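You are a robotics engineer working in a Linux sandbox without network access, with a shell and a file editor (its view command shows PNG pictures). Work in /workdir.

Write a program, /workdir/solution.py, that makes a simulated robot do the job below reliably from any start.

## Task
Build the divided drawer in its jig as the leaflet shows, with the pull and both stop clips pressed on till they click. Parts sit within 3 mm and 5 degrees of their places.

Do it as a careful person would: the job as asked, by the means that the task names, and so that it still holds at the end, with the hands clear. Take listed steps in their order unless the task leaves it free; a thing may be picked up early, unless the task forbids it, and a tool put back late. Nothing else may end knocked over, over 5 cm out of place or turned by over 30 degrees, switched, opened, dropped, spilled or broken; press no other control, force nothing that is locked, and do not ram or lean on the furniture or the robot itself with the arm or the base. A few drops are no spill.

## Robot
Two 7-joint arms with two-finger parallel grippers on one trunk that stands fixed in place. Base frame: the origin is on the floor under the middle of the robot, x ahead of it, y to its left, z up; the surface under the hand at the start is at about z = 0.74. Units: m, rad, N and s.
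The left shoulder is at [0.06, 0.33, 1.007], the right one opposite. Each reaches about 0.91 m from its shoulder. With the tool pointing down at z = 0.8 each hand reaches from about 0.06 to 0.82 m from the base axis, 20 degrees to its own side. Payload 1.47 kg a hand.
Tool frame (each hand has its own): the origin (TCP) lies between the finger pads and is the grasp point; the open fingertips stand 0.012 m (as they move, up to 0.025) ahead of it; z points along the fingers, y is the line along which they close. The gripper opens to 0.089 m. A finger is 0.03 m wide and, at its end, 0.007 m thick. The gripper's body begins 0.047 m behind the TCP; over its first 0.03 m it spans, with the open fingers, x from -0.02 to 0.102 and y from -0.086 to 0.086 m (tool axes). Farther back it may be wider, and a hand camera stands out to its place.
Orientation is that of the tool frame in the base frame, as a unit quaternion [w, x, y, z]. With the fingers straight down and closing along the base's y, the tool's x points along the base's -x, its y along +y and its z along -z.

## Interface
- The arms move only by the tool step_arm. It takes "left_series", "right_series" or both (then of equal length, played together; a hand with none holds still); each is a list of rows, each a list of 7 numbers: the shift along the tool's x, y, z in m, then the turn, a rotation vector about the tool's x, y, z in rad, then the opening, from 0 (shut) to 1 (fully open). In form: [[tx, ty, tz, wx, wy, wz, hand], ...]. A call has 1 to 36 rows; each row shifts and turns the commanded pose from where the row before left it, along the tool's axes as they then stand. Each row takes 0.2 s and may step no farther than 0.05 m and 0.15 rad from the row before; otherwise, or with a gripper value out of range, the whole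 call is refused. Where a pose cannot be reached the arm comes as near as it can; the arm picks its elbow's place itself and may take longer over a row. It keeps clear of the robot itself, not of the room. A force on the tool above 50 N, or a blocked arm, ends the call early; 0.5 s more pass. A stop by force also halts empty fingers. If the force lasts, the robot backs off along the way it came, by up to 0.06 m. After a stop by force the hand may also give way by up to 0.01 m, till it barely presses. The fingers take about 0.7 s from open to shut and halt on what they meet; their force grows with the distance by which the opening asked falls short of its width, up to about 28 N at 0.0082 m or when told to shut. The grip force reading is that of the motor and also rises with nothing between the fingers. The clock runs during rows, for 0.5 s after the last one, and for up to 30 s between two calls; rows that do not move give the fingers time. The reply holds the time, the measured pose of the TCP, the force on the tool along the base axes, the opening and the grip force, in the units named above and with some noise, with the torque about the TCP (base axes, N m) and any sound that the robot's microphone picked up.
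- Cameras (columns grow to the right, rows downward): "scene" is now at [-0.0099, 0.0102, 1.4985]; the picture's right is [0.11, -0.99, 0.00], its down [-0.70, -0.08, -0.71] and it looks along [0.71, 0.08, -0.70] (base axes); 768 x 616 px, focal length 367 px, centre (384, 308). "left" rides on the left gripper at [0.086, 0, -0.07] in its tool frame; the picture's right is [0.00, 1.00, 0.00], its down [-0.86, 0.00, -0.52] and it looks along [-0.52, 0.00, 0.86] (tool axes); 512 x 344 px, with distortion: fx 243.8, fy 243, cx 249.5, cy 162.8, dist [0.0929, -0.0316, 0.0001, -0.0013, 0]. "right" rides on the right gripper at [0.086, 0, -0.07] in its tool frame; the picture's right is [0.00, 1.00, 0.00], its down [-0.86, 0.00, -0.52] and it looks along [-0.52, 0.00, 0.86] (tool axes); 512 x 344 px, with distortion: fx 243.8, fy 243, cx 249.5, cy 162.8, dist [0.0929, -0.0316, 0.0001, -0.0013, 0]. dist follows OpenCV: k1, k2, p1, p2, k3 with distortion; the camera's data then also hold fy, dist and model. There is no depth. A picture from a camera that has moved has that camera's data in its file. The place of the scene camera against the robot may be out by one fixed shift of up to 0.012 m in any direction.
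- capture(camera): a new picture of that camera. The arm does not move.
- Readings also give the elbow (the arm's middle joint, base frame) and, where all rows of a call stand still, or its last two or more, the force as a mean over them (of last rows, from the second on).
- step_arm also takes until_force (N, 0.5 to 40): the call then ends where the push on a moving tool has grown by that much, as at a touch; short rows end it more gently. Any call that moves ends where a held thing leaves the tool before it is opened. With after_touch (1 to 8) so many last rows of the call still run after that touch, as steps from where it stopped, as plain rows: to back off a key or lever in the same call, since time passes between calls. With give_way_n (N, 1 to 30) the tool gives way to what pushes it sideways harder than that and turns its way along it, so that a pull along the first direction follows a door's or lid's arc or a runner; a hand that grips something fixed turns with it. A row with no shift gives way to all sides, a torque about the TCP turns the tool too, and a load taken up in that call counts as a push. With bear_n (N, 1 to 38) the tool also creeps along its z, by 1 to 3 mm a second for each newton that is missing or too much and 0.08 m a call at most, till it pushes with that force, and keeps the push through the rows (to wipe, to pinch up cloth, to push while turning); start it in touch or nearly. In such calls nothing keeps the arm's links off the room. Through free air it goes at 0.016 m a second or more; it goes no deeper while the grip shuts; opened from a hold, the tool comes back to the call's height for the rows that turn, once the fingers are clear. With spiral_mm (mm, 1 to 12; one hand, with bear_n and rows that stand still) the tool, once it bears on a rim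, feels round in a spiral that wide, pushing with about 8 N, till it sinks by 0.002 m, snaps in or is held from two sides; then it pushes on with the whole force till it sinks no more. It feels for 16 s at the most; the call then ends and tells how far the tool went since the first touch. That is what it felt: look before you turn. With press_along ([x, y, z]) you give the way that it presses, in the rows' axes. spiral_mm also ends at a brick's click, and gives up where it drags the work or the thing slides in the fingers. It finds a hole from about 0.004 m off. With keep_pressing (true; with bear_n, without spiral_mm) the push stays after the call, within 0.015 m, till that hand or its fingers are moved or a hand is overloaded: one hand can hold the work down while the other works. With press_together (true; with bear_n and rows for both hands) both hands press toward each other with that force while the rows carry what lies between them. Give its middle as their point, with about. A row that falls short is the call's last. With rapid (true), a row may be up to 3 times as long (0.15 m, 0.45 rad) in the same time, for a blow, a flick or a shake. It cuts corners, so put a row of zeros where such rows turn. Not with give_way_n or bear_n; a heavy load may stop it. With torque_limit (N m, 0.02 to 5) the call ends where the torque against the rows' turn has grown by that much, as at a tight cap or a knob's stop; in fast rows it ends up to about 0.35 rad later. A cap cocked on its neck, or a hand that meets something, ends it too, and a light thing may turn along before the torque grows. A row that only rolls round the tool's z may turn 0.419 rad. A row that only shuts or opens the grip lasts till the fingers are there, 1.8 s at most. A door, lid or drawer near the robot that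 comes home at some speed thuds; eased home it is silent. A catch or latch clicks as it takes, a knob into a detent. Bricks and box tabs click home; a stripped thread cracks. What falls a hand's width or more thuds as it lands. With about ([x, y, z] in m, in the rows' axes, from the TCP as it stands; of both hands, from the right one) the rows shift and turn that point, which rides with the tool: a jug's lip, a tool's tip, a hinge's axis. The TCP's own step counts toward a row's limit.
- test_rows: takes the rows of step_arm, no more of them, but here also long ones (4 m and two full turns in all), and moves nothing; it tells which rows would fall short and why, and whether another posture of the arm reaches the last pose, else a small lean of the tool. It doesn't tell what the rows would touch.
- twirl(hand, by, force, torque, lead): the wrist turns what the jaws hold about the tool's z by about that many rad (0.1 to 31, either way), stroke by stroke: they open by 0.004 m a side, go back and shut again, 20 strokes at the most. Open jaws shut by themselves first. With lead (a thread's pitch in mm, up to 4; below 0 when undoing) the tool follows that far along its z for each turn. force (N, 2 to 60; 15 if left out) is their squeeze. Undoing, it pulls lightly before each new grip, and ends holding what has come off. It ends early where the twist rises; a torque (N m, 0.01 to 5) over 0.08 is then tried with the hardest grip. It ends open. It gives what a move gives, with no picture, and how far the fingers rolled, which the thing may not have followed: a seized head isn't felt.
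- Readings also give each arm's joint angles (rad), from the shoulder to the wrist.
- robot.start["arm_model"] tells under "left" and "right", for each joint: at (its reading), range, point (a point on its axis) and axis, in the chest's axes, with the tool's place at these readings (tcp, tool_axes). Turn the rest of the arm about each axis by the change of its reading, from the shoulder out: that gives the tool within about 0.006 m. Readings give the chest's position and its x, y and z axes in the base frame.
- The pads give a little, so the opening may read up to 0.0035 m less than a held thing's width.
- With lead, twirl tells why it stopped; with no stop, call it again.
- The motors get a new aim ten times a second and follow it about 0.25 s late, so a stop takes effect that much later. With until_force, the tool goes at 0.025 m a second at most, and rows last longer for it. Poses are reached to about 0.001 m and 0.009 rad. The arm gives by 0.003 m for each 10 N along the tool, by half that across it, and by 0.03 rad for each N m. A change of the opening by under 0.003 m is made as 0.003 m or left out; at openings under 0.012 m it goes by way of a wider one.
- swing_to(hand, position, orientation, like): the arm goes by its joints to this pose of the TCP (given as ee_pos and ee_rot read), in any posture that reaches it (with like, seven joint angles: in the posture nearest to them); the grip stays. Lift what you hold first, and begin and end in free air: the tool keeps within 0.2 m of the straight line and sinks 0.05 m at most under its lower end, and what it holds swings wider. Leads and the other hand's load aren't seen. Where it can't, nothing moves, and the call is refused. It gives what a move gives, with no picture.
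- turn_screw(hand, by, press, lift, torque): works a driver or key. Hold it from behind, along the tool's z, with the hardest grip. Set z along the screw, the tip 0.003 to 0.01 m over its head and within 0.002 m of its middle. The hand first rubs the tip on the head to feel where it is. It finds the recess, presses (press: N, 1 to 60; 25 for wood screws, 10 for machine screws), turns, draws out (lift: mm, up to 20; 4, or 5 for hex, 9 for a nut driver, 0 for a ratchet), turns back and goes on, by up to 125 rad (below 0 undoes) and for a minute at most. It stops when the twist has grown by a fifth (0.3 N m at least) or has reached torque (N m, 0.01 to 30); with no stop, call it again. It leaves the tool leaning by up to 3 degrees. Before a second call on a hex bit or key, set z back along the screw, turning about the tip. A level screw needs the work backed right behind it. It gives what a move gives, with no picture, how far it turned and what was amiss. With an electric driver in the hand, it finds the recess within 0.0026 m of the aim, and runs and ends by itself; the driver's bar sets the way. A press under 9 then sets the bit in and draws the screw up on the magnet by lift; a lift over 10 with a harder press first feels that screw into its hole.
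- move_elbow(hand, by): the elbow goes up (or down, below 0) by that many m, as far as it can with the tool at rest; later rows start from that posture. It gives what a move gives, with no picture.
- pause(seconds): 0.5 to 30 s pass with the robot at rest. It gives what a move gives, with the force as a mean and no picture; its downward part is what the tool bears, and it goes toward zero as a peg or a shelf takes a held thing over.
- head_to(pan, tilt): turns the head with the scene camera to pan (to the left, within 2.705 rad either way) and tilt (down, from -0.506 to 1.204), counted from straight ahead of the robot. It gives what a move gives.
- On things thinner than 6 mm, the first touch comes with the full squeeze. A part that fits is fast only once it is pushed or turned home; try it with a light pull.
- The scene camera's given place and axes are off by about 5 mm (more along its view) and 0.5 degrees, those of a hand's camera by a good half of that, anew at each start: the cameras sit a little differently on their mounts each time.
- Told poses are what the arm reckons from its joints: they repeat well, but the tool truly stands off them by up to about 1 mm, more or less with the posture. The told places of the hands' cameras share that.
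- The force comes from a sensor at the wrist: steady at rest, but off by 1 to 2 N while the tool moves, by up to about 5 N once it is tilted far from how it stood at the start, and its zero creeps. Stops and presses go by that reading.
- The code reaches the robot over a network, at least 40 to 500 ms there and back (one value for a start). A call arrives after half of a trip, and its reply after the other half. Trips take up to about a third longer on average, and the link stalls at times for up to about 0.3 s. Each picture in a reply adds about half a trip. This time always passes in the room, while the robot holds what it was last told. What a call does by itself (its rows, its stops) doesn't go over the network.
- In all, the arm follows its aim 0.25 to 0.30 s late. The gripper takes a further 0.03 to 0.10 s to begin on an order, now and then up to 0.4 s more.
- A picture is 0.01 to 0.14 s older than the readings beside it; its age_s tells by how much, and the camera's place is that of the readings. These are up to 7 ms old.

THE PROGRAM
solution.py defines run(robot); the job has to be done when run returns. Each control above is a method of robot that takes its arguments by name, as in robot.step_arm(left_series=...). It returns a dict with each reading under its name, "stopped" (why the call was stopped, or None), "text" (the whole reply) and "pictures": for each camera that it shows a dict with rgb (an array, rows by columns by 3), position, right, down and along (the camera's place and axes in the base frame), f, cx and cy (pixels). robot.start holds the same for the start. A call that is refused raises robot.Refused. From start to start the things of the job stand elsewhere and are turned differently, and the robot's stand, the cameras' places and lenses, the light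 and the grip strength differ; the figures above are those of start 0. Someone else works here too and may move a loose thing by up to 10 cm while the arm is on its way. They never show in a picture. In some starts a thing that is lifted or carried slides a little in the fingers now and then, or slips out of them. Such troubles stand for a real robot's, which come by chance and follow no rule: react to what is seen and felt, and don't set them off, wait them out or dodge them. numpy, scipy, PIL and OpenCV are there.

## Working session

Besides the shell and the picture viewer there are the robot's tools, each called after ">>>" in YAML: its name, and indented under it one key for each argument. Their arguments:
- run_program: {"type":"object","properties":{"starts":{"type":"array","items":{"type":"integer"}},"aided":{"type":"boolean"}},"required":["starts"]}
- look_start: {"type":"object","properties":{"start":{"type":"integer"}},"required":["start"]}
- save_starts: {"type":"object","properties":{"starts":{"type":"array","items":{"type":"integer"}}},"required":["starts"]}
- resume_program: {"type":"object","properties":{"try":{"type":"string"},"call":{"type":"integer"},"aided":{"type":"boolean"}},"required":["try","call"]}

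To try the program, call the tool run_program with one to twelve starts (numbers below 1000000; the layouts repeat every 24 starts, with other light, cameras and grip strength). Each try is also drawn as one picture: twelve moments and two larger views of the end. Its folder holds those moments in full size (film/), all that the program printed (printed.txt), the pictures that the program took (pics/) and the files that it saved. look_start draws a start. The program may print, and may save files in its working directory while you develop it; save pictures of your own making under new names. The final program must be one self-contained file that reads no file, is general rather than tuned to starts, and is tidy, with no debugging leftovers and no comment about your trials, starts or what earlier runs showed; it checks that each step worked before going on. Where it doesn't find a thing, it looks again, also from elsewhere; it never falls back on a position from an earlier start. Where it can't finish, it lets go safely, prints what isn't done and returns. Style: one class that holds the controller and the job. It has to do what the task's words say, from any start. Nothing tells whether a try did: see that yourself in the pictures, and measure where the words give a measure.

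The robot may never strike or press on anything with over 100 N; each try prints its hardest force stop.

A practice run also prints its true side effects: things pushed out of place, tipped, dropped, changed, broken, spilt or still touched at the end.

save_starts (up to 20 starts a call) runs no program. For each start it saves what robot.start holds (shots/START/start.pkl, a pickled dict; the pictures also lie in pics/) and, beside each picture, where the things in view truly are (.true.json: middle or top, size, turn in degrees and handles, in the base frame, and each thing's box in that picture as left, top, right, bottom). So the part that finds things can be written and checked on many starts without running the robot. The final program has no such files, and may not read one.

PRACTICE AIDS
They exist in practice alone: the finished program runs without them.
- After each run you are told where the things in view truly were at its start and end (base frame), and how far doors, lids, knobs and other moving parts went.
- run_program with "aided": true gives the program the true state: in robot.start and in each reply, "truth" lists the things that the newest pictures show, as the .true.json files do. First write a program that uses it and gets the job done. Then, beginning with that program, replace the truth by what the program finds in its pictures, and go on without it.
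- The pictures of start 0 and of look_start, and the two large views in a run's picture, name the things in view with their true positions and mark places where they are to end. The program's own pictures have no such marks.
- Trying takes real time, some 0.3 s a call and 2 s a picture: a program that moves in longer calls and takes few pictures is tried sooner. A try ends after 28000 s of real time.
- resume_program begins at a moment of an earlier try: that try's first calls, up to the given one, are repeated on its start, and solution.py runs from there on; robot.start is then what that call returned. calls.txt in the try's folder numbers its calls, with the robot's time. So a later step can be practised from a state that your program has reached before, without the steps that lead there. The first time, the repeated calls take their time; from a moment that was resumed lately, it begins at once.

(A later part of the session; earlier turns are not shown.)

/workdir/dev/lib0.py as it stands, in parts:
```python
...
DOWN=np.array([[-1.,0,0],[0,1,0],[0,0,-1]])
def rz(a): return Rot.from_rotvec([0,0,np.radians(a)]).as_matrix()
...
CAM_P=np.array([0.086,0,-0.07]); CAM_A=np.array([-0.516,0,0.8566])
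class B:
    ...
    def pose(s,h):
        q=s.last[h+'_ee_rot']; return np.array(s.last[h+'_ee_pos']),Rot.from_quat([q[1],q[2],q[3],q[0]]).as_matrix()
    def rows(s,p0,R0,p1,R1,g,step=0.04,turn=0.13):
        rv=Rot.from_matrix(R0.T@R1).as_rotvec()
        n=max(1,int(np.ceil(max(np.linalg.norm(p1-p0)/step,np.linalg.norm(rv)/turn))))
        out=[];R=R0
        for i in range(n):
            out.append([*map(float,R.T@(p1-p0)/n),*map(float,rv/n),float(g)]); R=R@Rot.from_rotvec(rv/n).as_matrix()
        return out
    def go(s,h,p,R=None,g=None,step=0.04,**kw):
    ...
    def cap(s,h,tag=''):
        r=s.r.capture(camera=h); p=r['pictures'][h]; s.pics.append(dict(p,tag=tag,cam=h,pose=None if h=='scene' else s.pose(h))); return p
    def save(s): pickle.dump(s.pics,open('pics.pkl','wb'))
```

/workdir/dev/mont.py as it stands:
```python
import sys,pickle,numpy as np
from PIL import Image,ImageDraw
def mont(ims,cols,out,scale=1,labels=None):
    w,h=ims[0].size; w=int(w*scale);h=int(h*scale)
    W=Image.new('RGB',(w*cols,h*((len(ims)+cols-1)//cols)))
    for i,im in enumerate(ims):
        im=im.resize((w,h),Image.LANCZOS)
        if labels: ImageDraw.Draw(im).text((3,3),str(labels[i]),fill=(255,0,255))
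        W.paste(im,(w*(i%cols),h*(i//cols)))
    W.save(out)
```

>>> run_program:
  starts: [1]

```text
start 1: the program ran to its end; ended at 111 s after 63 calls; force stops 0; side effects: none; picture: runs/005_start1/film.png
truly, at the start (base frame, m): drawer front middle [0.4, 0.395, 0.778], turned 0.0 degrees; drawer back middle [0.4, 0.345, 0.778], turned 0.0 degrees; drawer side middle [0.41, -0.288, 0.774], turned 0.0 degrees; short divider middle [0.405, 0.202, 0.765], turned 0.0 degrees; long divider middle [0.4, 0.295, 0.765], turned 0.0 degrees; drawer side middle [0.41, -0.335, 0.774], turned 0.0 degrees; short divider middle [0.405, -0.242, 0.765], turned 0.0 degrees; long divider middle [0.4, 0.248, 0.765], turned 0.0 degrees; drawer bin middle [0.685, -0.263, 0.762], turned 40.0 degrees; drawer bin middle [0.463, -0.533, 0.762], turned 75.0 degrees; drawer bin middle [0.382, -0.467, 0.762], turned 94.0 degrees; stop clip middle [0.232, -0.114, 0.75], turned 96.0 degrees; stop clip middle [0.689, -0.428, 0.75], turned 151.0 degrees; edge pull middle [0.24, -0.463, 0.747], turned 143.0 degrees; drawer leaflet middle [0.681, 0.079, 0.873], turned -90.0 degrees; drawer bottom middle [0.41, -0.02, 0.747], turned -90.0 degrees
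truly, at the end (base frame, m): drawer front middle [0.4, 0.395, 0.778], turned 0.0 degrees; drawer back middle [0.4, 0.345, 0.778], turned 0.0 degrees; drawer side middle [0.41, -0.288, 0.774], turned 0.0 degrees; short divider middle [0.405, 0.202, 0.765], turned 0.0 degrees; long divider middle [0.4, 0.295, 0.765], turned 0.0 degrees; drawer side middle [0.41, -0.335, 0.774], turned 0.0 degrees; short divider middle [0.405, -0.242, 0.765], turned 0.0 degrees; long divider middle [0.4, 0.248, 0.765], turned 0.0 degrees; drawer bin middle [0.685, -0.263, 0.762], turned 40.0 degrees; drawer bin middle [0.463, -0.533, 0.762], turned 75.0 degrees; stop clip middle [0.232, -0.114, 0.75], turned 96.0 degrees; stop clip middle [0.689, -0.428, 0.75], turned 151.0 degrees; edge pull middle [0.24, -0.463, 0.747], turned 143.0 degrees; drawer bottom middle [0.41, -0.02, 0.747], turned -90.0 degrees
t 47.7
go right [ 0.4474 -0.29    0.8757] err [ 0.1 -0.1  0.2] [-0.3 -0.  -0. ] F [0.4, -1.0, 0.8] w 0.0888 pics [] t 49.9
go right [ 0.41   -0.2555  0.8768] err [-0.4 -0.2 -0.6] [-0.1 -0.1  0.4] F [0.2, -0.5, 0.3] w 0.0888 pics [] t 54.0
go right [ 0.4  -0.35  1.  ] err [-0.4 -0.4 -0.4] [ 0.3  0.  -0.5] F [0.0, 0.2, -0.3] w 0.0888 pics [] t 56.2
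go right [ 0.4  -0.35  1.  ] err [ 0.1 -0.5  0.1] [-0.1  0.2  0.1] F [-0.2, -0.1, 0.2] w 0.0888 pics [] t 59.6
go right [ 0.4  -0.35  1.  ] err [-0.1 -0.5 -0.2] [ 0.1 -0.1 -0.2] F [-0.1, -0.2, 0.2] w 0.0888 pics [] t 63.1
go right [ 0.41   -0.3445  0.8768] err [-0.8 -0.2 -0.3] [-0.2  0.   0.4] F [-0.2, -0.2, -0.2] w 0.0888 pics [] t 64.9
go right [ 0.42   -0.4886  0.8548] err [ 0.  -0.5  0.6] [ 0.1  0.2 -0.1] F [-0.1, 0.0, 0.0] w 0.0888 pics [] t 67.0
go right [ 0.2328 -0.4725  0.8049] err [ 0.3  1.2 -1.1] [-0.  -0.5 -0.4] F [-1.2, 0.4, 0.1] w 0.0888 pics [] t 69.8
go right [ 0.3  -0.45  0.9 ] err [ 0.9 -0.3  0.1] [0.2 0.1 0.3] F [-0.3, -0.4, 0.1] w 0.0888 pics [] t 74.5
go right [ 0.2495 -0.4702  0.8049] err [-0.4 -0.4 -0.3] [-0.3  0.4 -0.1] F [0.3, -0.6, 0.3] w 0.0888 pics [] t 76.4
go right [ 0.3  -0.45  0.9 ] err [-0.7  0.4  0.4] [ 0.4 -0.4  0.2] F [-0.1, -0.1, 0.0] w 0.0888 pics [] t 81.1
go right [ 0.2472 -0.4535  0.8049] err [-1.  -0.5 -0.2] [-0.3  0.4 -0.2] F [0.3, -0.8, 0.1] w 0.0888 pics [] t 83.2
go right [ 0.3  -0.45  0.9 ] err [0.9 0.1 0.4] [ 0.3 -0.2  0.5] F [-0.1, 0.0, 0.0] w 0.0888 pics [] t 87.9
go right [ 0.2305 -0.4558  0.8049] err [19.1  2.5 26.8] [2.1 4.8 7.9] F [-0.3, 0.4, 0.0] w 0.0888 pics [] t 89.6
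go right [ 0.25 -0.15  0.95] err [ 0.5 -1.6 -0.6] [0.  0.2 0. ] F [0.1, 0.0, 0.1] w 0.0888 pics [] t 93.5
go right [ 0.2303 -0.1142  0.8091] err [-0.2  0.4  0.2] [-0.2  0.3  0.1] F [-0.1, -0.2, 0.0] w 0.0888 pics [] t 95.4
go right [ 0.25 -0.13  0.9 ] err [-0.3 -1.1 -0.1] [ 0.1 -0.1  0.1] F [0.1, 0.0, 0.1] w 0.0888 pics [] t 98.0
go right [ 0.2318 -0.1123  0.8091] err [-0.3  1.6  0.6] [ 0.1 -0.1  0.1] F [-0.2, -0.2, 0.0] w 0.0888 pics [] t 101.1
go right [ 0.25 -0.13  0.9 ] err [-0.2 -0.6 -0.2] [ 0.   0.  -0.4] F [0.0, 0.0, 0.0] w 0.0888 pics [] t 103.7
go right [ 0.2337 -0.1138  0.8091] err [ 1.1 -0.3 -0.8] [-0.1  0.3 -0. ] F [0.1, -0.4, -0.1] w 0.0888 pics [] t 105.9
go right [ 0.25 -0.13  0.9 ] err [-1.5  0.   0.9] [ 0.1 -0.5  0.1] F [-0.2, 0.2, 0.1] w 0.0888 pics [] t 108.6
go right [ 0.2322 -0.1157  0.8091] err [-0.4  0.7  0.1] [ 0.1  0.5 -0.1] F [-0.1, -0.1, -0.2] w 0.0888 pics [] t 110.9
```

```bash
cd /workdir; python3 -c "
import sys; sys.path.insert(0,'dev')
from mont import *
P=pickle.load(open('runs/005_start1/pics.pkl','rb'))
ims=[Image.fromarray(p['rgb']).rotate(180) for p in P]
L=[str(i)+' '+p['tag'] for i,p in enumerate(P)]
print(len(P))
mont(ims[0:4],2,'dev/a.png',1.8,L[0:4])
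mont(ims[4:10],2,'dev/b.png',1.8,L[4:10])
mont(ims[10:16],2,'dev/c.png',1.8,L[10:16])
mont([i.crop((192,110,332,240)) for i in ims[16:]],4,'dev/d.png',3.5,L[16:])
"
```

```text
24
```

View /workdir/dev/a.png

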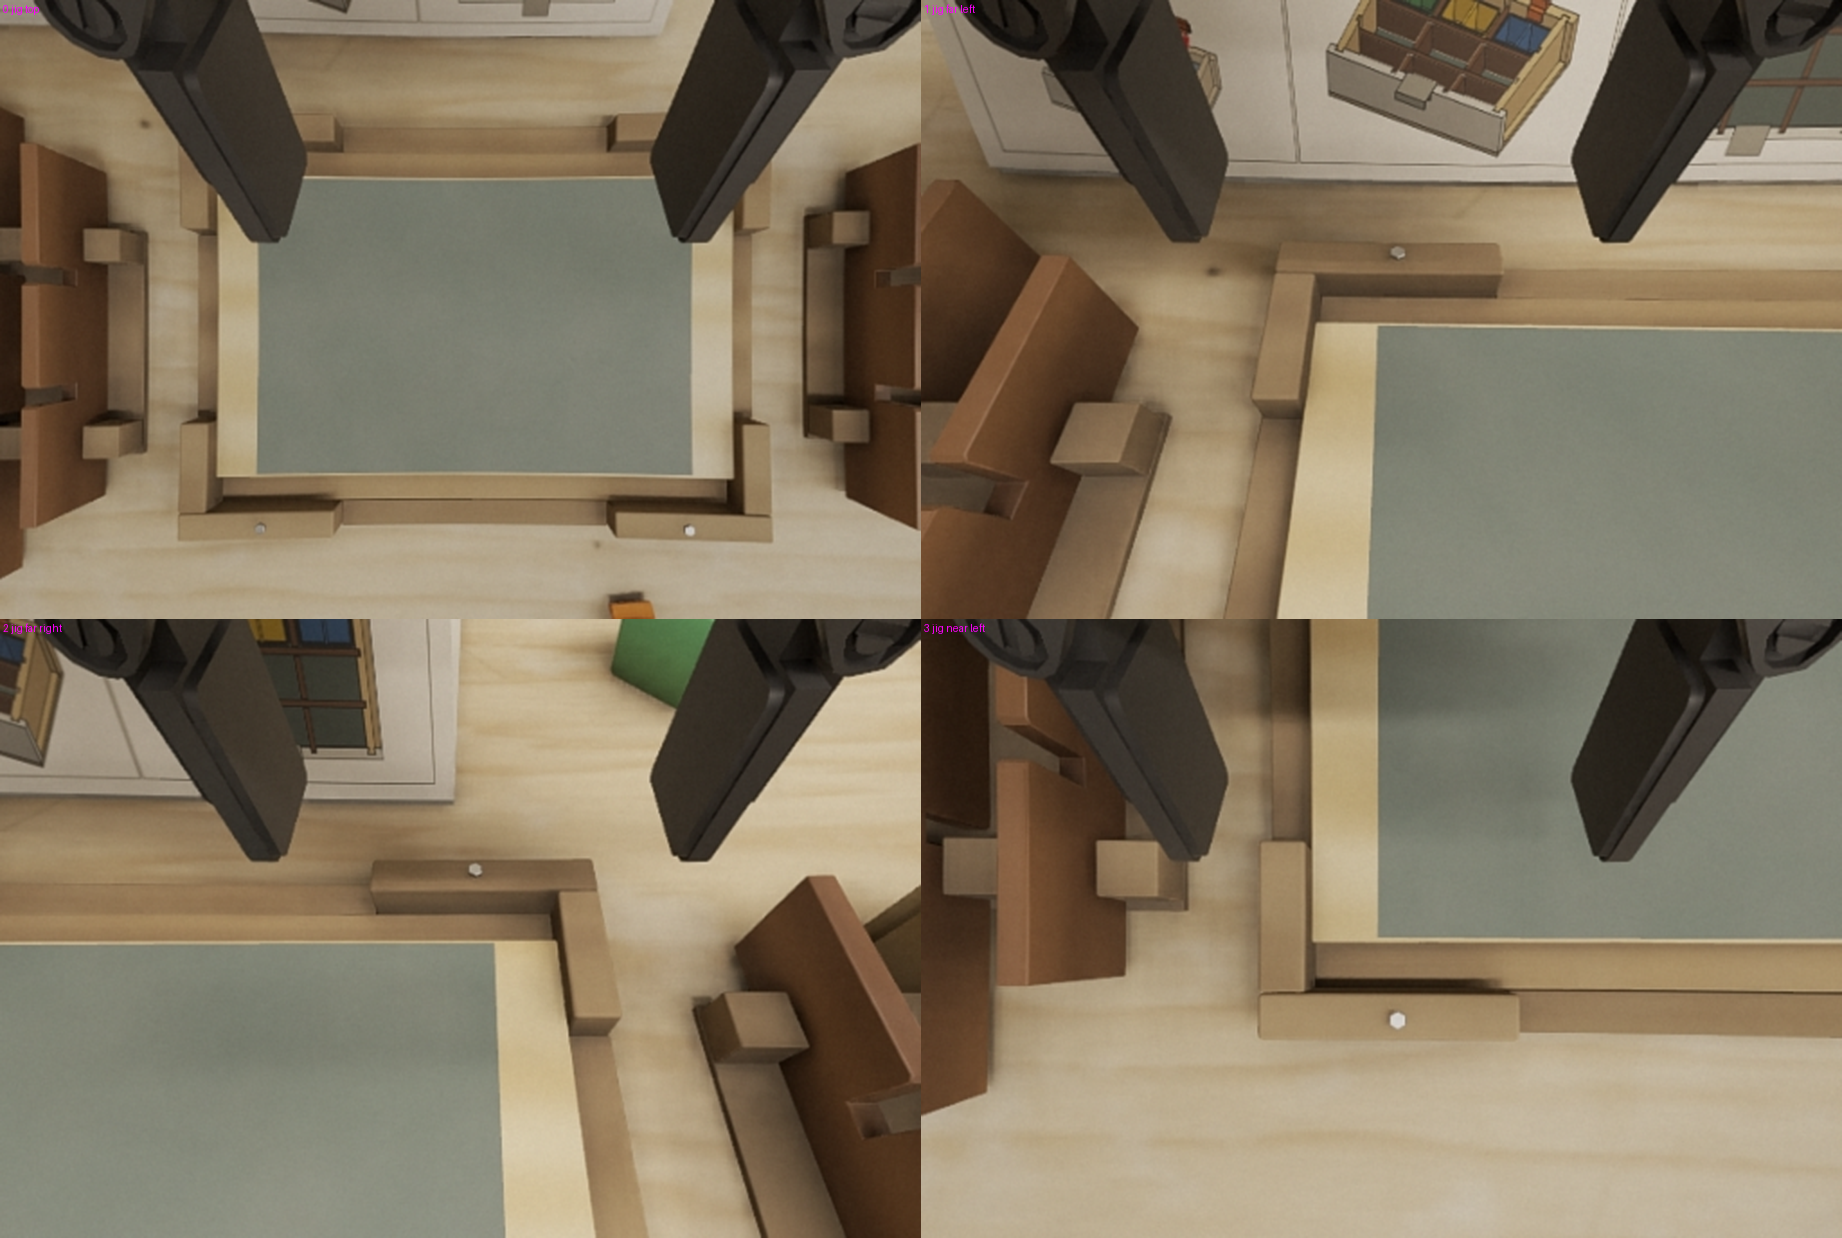

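View /workdir/dev/b.png

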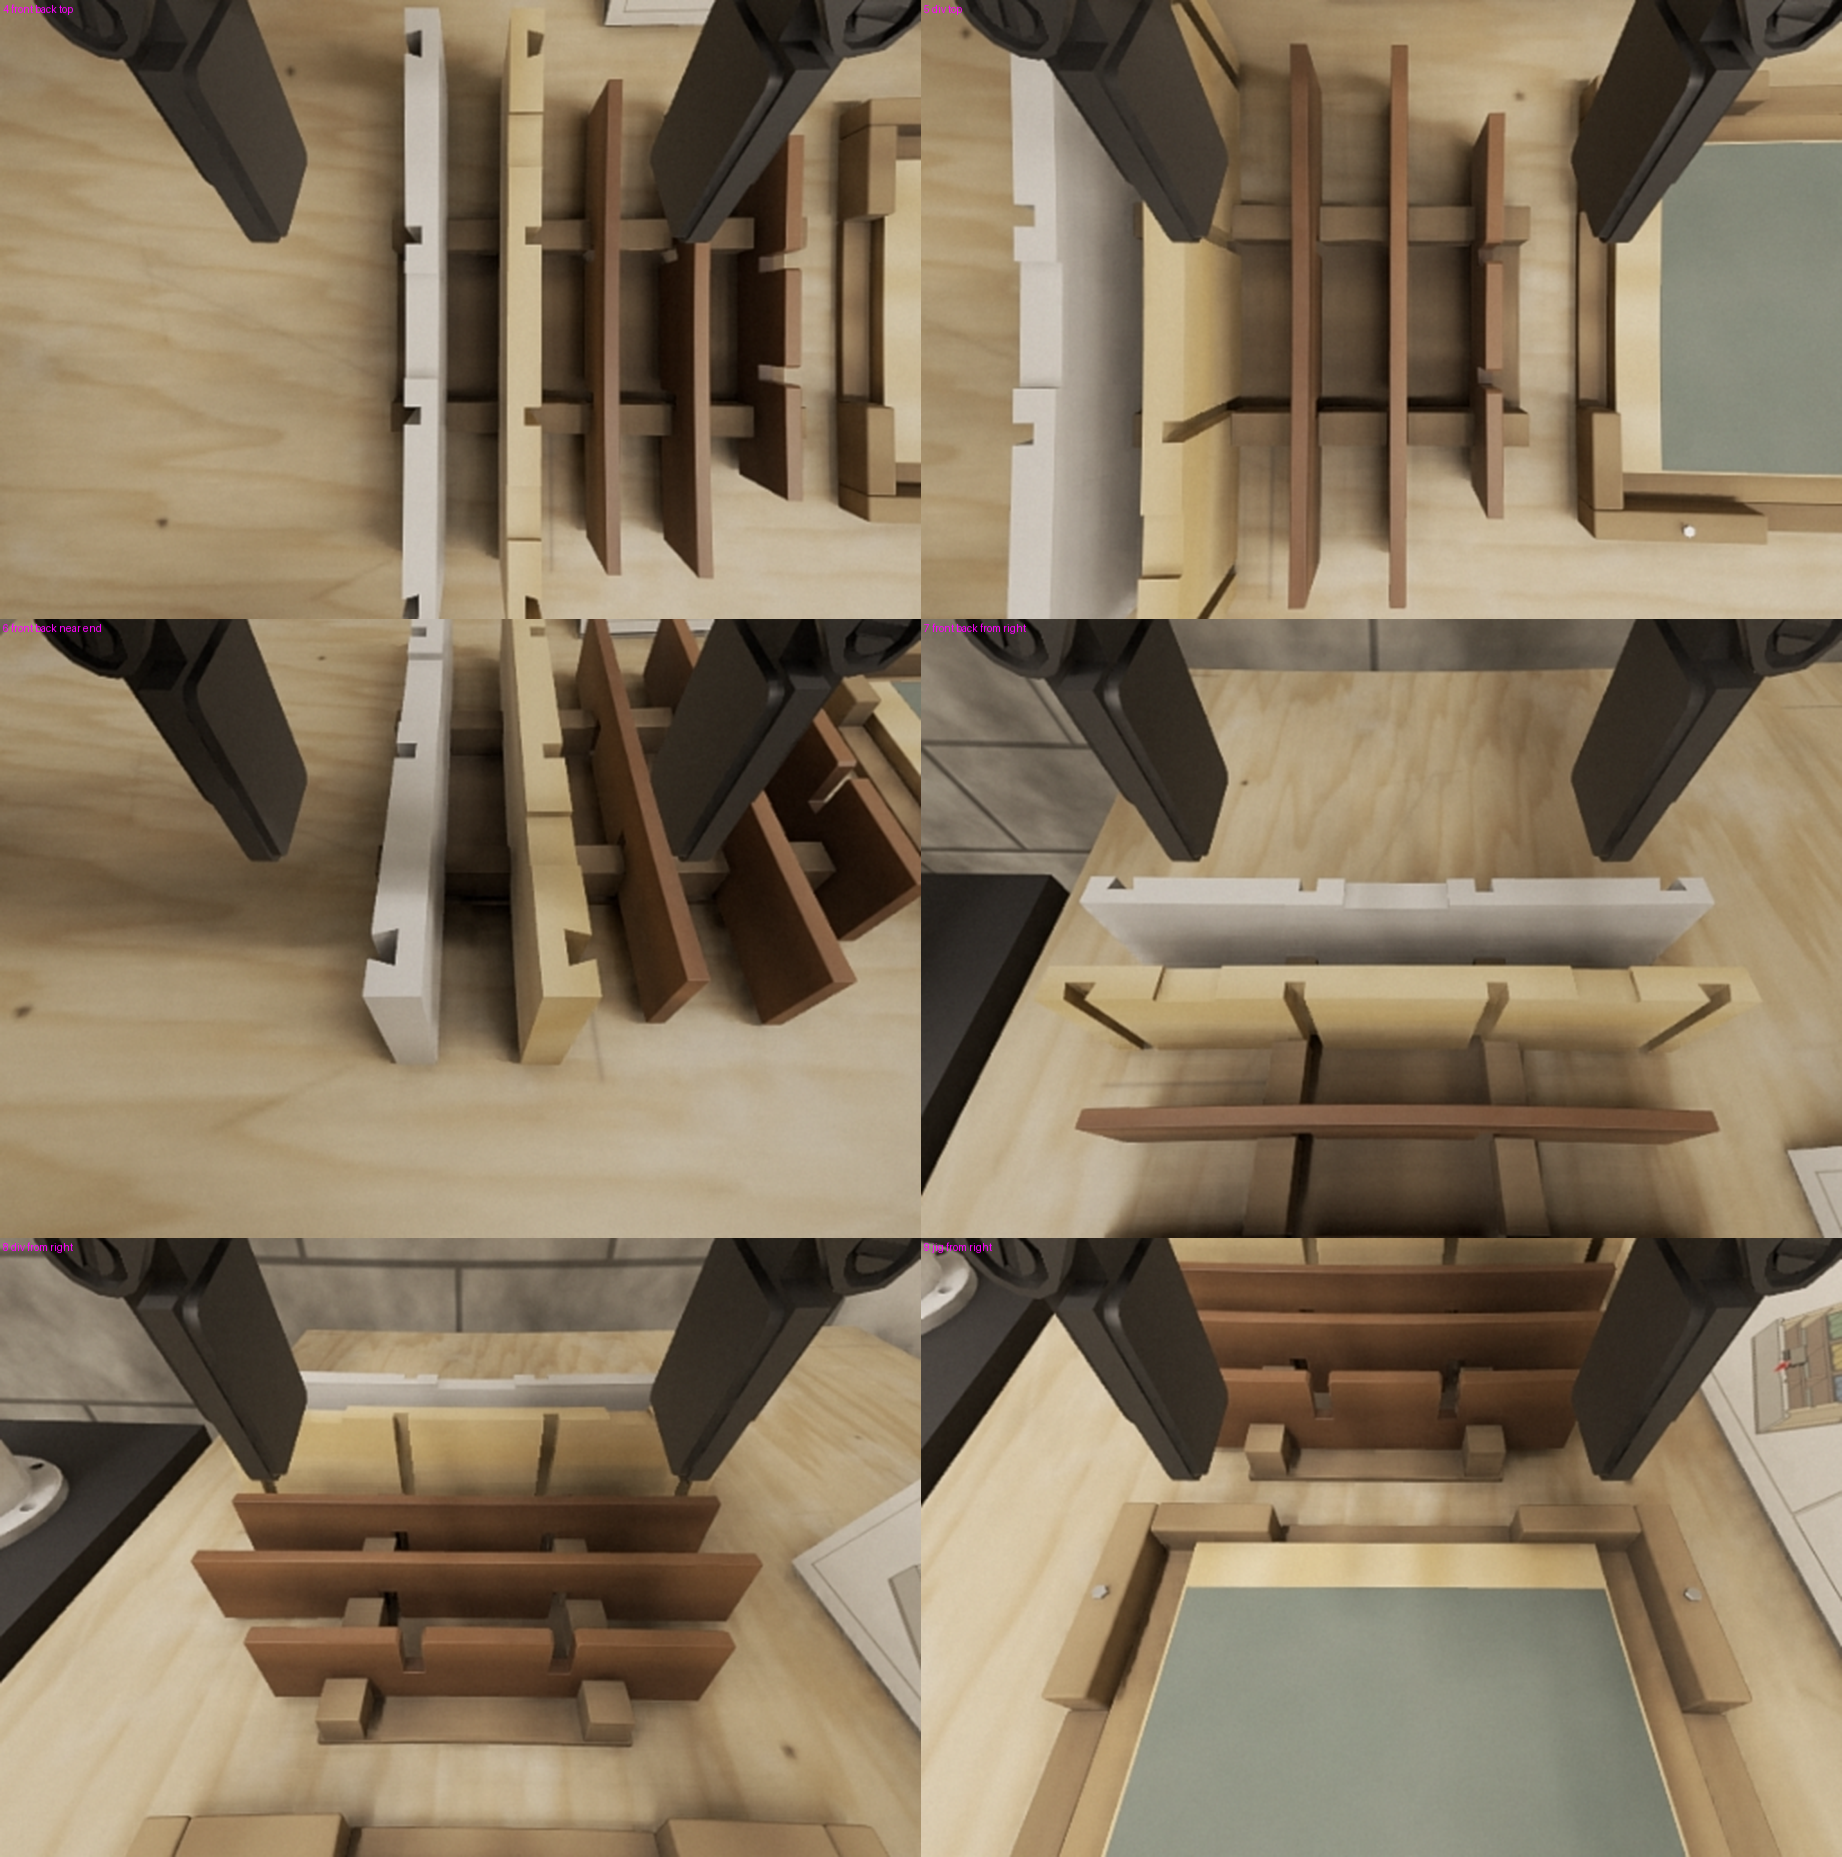

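View /workdir/dev/c.png

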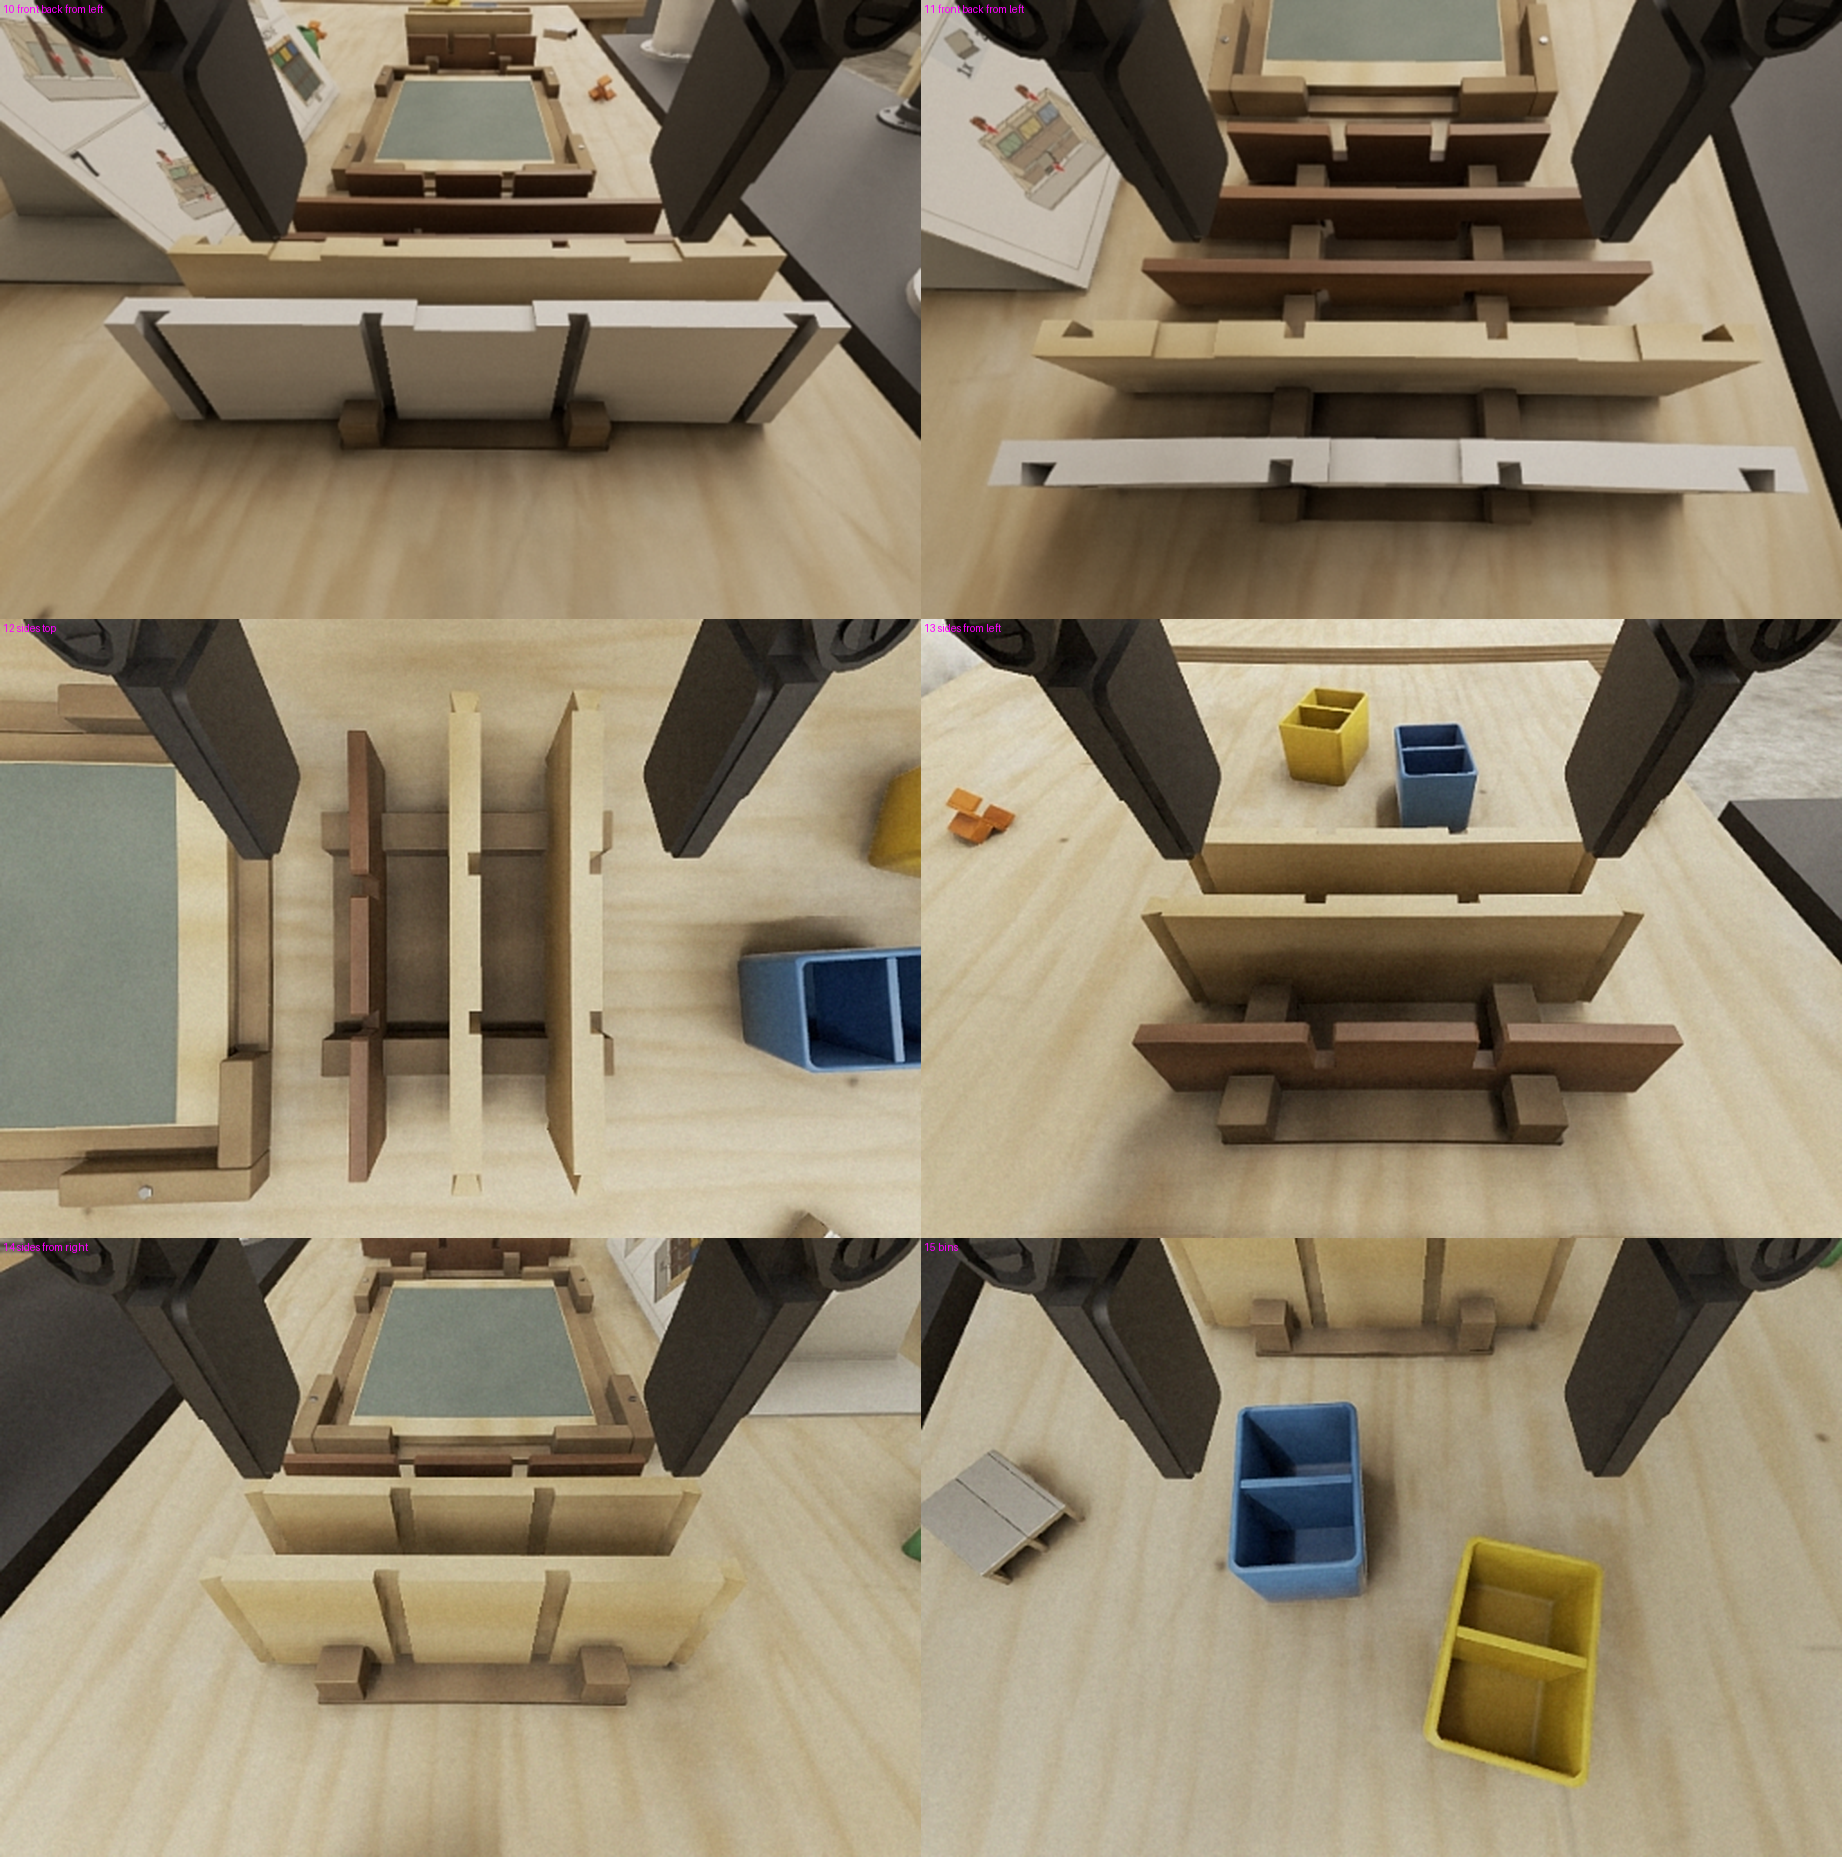

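View /workdir/dev/d.png

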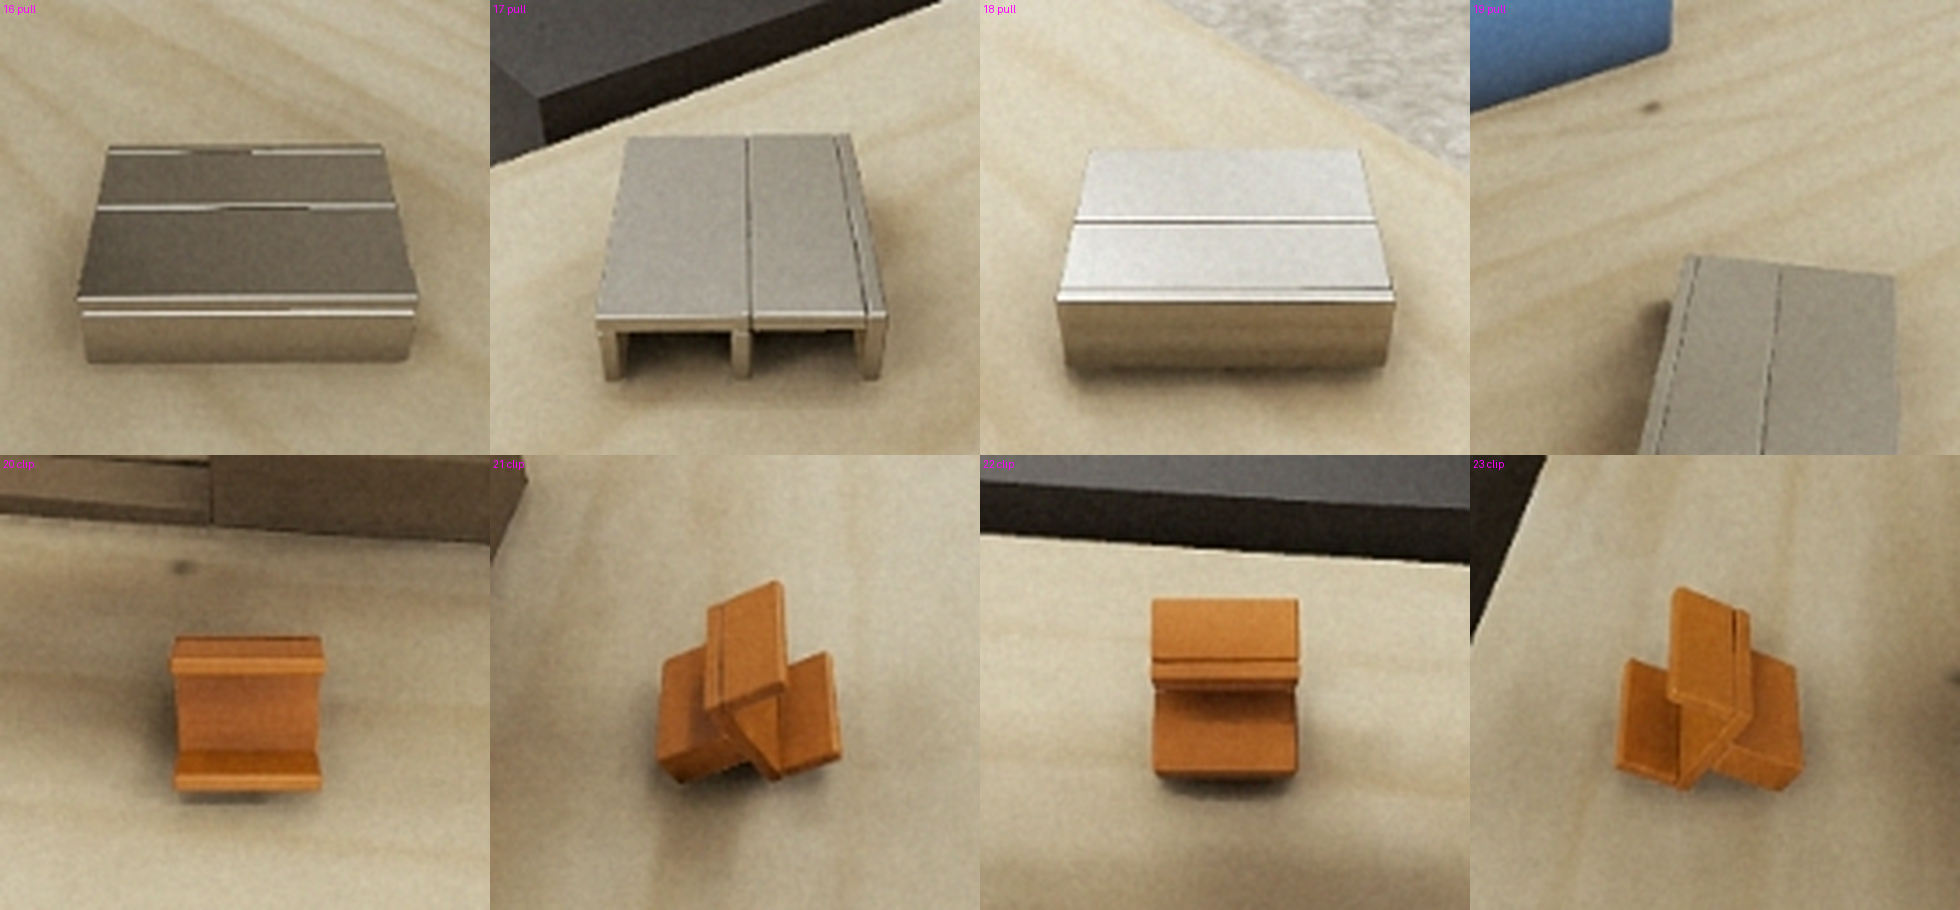

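```bash
cd /workdir; cat > dev/vis0.py <<'E'
import numpy as np, cv2, pickle
from scipy.spatial.transform import Rotation as Rot
from scipy.ndimage import map_coordinates, gaussian_filter
from scipy.optimize import least_squares
class Cam:
    def __init__(s,p,corr=None):
        s.p=p; s.rgb=p['rgb']
        R=np.array([p['right'],p['down'],p['along']]).T
        u,_,v=np.linalg.svd(R); s.R0=u@v; s.c0=np.array(p['position'],float)
        s.fx=p['f']; s.fy=p.get('fy',p['f']); s.cx=p['cx']; s.cy=p['cy']; s.d=np.array(p.get('dist',[0]*5),float)
        s.set(np.zeros(6) if corr is None else corr)
    def set(s,c):
        s.c=s.c0+s.R0@c[:3]; s.R=s.R0@Rot.from_rotvec(c[3:6]).as_matrix()
    def proj(s,P):
        q=(np.asarray(P,float)-s.c)@s.R
        x=q[...,0]/q[...,2]; y=q[...,1]/q[...,2]; r=x*x+y*y; k1,k2,p1,p2,k3=s.d
        f=1+r*(k1+r*(k2+r*k3))
        return np.stack([s.fx*(x*f+2*p1*x*y+p2*(r+2*x*x))+s.cx, s.fy*(y*f+p1*(r+2*y*y)+2*p2*x*y)+s.cy],-1)
    def ortho(s,o,a,b,na,nb,res,interp=cv2.INTER_CUBIC):
        i,j=np.meshgrid(np.arange(na),np.arange(nb))
        P=np.array(o)+i[...,None]*res*np.array(a)+j[...,None]*res*np.array(b)
        uv=s.proj(P).astype(np.float32)
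        return cv2.remap(s.rgb,uv[...,0],uv[...,1],interp)
def edge_search(cam,P,T,reach,sm=0.7):
    img=cam.__dict__.setdefault('f32',gaussian_filter(cam.rgb.astype(np.float32),(sm,sm,0)))
    uv=cam.proj(P); t=cam.proj(P+T*1e-4)-uv; t/=np.linalg.norm(t,axis=1,keepdims=True); n=np.stack([-t[:,1],t[:,0]],1)
    ss=np.arange(-reach,reach+.01,0.25)
    prof=0
    for k in(-1,0,1):
        q=uv[:,None]+n[:,None]*ss[None,:,None]+t[:,None]*k
        prof=prof+np.stack([map_coordinates(img[...,c],[q[...,1],q[...,0]],order=3,mode='nearest',prefilter=False) for c in range(3)],-1)/3
    g=np.linalg.norm(np.gradient(prof,axis=1),axis=2)*4
    i=np.clip(g.argmax(1),1,len(ss)-2); r=np.arange(len(i)); a,b,c=g[r,i-1],g[r,i],g[r,i+1]
    off=ss[i]+0.25*0.5*(a-c)/np.minimum(a-2*b+c,-1e-6)
    h,w=img.shape[:2]
    dark=(prof.max(2).min(1)<62)
    ok=(uv[:,0]>reach)&(uv[:,0]<w-reach)&(uv[:,1]>reach)&(uv[:,1]<h-reach)&(b>3)&(np.abs(off)<reach-0.3)&(((P-cam.c)@cam.R[:,2])>0.02)
    return uv+n*off[:,None],n,ok,b,dark
E
cat > /tmp/a.py <<'E'
import sys; sys.path.insert(0,'dev')
from vis0 import *
P=pickle.load(open('runs/005_start1/pics.pkl','rb'))
# felt rectangle: unknown half sizes
J=np.array([0.41,-0.02,0.754])
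def pts(x):
    hx,hy=x[4],x[5]; out=[];T=[]
    for s in(-1,1):
        for u in np.linspace(-.95,.95,30):
            out.append([s*hx,u*hy,0]);T.append([0,1,0])
        for u in np.linspace(-.95,.95,24):
            out.append([u*hx,s*hy,0]);T.append([1,0,0])
    R=Rot.from_rotvec([0,0,x[3]]).as_matrix()
    return np.array(out)@R.T+J+x[:3],np.array(T,float)@R.T
idx=[0,1,2,3,5,9,11,12,14]
cams=[Cam(P[i]) for i in idx]
x=np.zeros(18); x[4]=0.0865;x[5]=0.127
for reach in(9,5,3,2):
    Pp,T=pts(x); obs=[]
    for c in cams:
        # green/non-green transition
        rgb=c.p['rgb'].astype(np.float32); s=rgb.sum(2)+30
        f=(rgb[...,1]-rgb[...,0])/s
        c.f32=gaussian_filter(np.repeat((f*1500+130)[...,None],3,2),(0.8,0.8,0)) if reach>2 else gaussian_filter(rgb,(.7,.7,0))
        q,n,ok,b,dark=edge_search(c,Pp,T,reach)
        uv=np.clip(np.round(q).astype(int),0,[511,343]); ok&=cv2.erode(c.rgb.max(2),np.ones((9,9)))[uv[:,1],uv[:,0]]>70
        obs.append((q,n,ok))
    def res(x):
        Pp,T=pts(x); r=[]
        for c,(q,n,ok) in zip(cams,obs):
            c.set(x[6:12] if c.p['cam']=='left' else x[12:18]); r.append(((c.proj(Pp)-q)*n).sum(1)[ok])
        r.append(x[6:9]/0.003);r.append(x[9:12]/0.005);r.append(x[12:15]/0.003);r.append(x[15:18]/0.005)
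        return r
    s=least_squares(lambda x:np.concatenate(res(x)),x,loss='soft_l1',f_scale=0.4,x_scale=1e-3); x=s.x
    print(reach,np.round(x*1000,2),[ (len(r),round(float(np.median(np.abs(r))),2)) for r in res(x)[:-4]])
np.save('dev/cal005.npy',x)
for i in (0,12): 
    p=P[i]; R=np.array([p['right'],p['down'],p['along']]).T; tp,tR=p['pose']; print(tR.T@(p['position']-tp), (tR.T@R).T.round(4), p['f'],p['fy'],p['cx'],p['cy'],p['dist'])
E
python3 /tmp/a.py
```

```text
9 [  0.63  -0.45   0.29  -0.85  87.78 126.45   1.62   1.47   3.     1.03
   2.08  -2.83   1.88   8.72   1.39  24.17  -8.81  -8.64] [(90, 0.17), (36, 0.2), (35, 0.12), (32, 0.13), (37, 0.17), (42, 0.25), (34, 0.17), (40, 0.2), (90, 1.01)]
5 [  0.57  -0.39   0.22  -1.03  87.8  126.44   1.74   1.33   3.32   0.56
   1.8   -2.61   1.8    8.09   1.65  23.04  -7.86  -7.34] [(90, 0.18), (34, 0.26), (35, 0.17), (33, 0.08), (36, 0.2), (45, 0.3), (36, 0.18), (41, 0.26), (96, 0.9)]
3 [ 4.9000e-01 -3.8000e-01  1.0000e-02 -1.0800e+00  8.7830e+01  1.2643e+02
  1.8300e+00  1.1300e+00  3.6300e+00  1.3000e-01  1.3300e+00 -2.6900e+00
  1.3900e+00  7.0900e+00  2.0700e+00  2.1190e+01 -6.0400e+00 -4.8600e+00] [(90, 0.18), (33, 0.19), (35, 0.17), (33, 0.1), (36, 0.21), (45, 0.27), (37, 0.17), (41, 0.27), (96, 0.93)]
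2 [ 7.9000e-01 -3.1000e-01 -4.1000e-01  4.0000e-02  8.8180e+01  1.2698e+02
  1.8200e+00  1.1100e+00  3.4700e+00  2.0000e-02  2.0300e+00 -3.0200e+00
  1.4500e+00  7.7300e+00  2.3300e+00  2.3600e+01 -7.0000e+00 -3.4600e+00] [(90, 0.2), (29, 0.28), (32, 0.12), (33, 0.05), (34, 0.11), (46, 0.18), (38, 0.13), (41, 0.34), (69, 0.48)]
[ 0.0852297  -0.00124886 -0.06887517] [[ 1.500e-03  1.000e+00  1.100e-03]
 [-8.571e-01  1.900e-03 -5.151e-01]
 [-5.151e-01 -2.000e-04  8.571e-01]] 243.8 243.0 249.5 162.8 [ 0.0929 -0.0316  0.0001 -0.0013  0.    ]
[ 0.08586694 -0.00048641 -0.06906375] [[ 1.700e-03  1.000e+00  4.000e-04]
 [-8.554e-01  1.700e-03 -5.180e-01]
 [-5.180e-01  6.000e-04  8.554e-01]] 243.8 243.0 249.5 162.8 [ 0.0929 -0.0316  0.0001 -0.0013  0.    ]
```

```bash
cd /workdir; cat > /tmp/body.py <<'E'
def run(robot):
    b=B(robot)
    def rep(tag,p,R):
        p1,R1=b.pose('left'); print(tag,np.round((p1-p)*1000,1),np.round(Rot.from_matrix(R1@R.T).as_rotvec()*1000,0),b.last['left_ft_force'],b.last['left_grip_width'],b.last['time'])
    def camrep(p,R):
        c=b.cap('left'); Rc=np.array([c['right'],c['down'],c['along']]).T
        M=np.array([[0,1,0],[-0.8563,0,-0.5165],[-0.5165,0,0.8563]]).T
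        Rt=Rc@M.T; pt=c['position']-Rt@CAM_P
        print(' cam',np.round((pt-p)*1000,1),np.round(Rot.from_matrix(Rt@R.T).as_rotvec()*1000,1))
    for p,R in (([0.40,0.10,0.95],DOWN),([0.45,0.0,0.87],rz(90)@DOWN)):
        p=np.array(p); b.go('left',p,R); rep('a',p,R); camrep(p,R)
        for i in range(3): b.last=robot.pause(seconds=0.5); rep('pause',p,R)
        camrep(p,R)
        for i in range(3): b.last=robot.step_arm(left_series=[[0,0,0,0,0,0,1]]); rep('zero',p,R)
        for i in range(4):
            p0,R0=b.pose('left'); b.last=robot.step_arm(left_series=b.rows(p0,R0,p,R,1)); rep('corr',p,R)
        camrep(p,R)
        for i in range(5):
            b.last=robot.step_arm(left_series=[[0,0.0003,0,0,0,0,1]]); rep('+.3y',p,R)
        for i in range(4):
            b.last=robot.step_arm(left_series=[[0,0,0,0,0,0.003,1]]); rep('+3mrad',p,R)
        camrep(p,R)
    b.go('left',[0.41,-0.02,0.90],DOWN)
    for g in (1,0.6,0.4,0.3,0.2,0.1,0):
        b.last=robot.step_arm(left_series=[[0,0,0,0,0,0,g]]); print(g,b.last['left_grip_width'],b.last['left_grip_force'],b.last['time']); b.cap('left','g%.1f'%g)
    print(robot.test_rows(left_series=[[0.1,0,0,0,0,0,1],[-0.9,0,0,0,0,0,1]]))
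    b.save()
E
cat dev/lib0.py /tmp/body.py > solution.py
```

```text
(no output)
```

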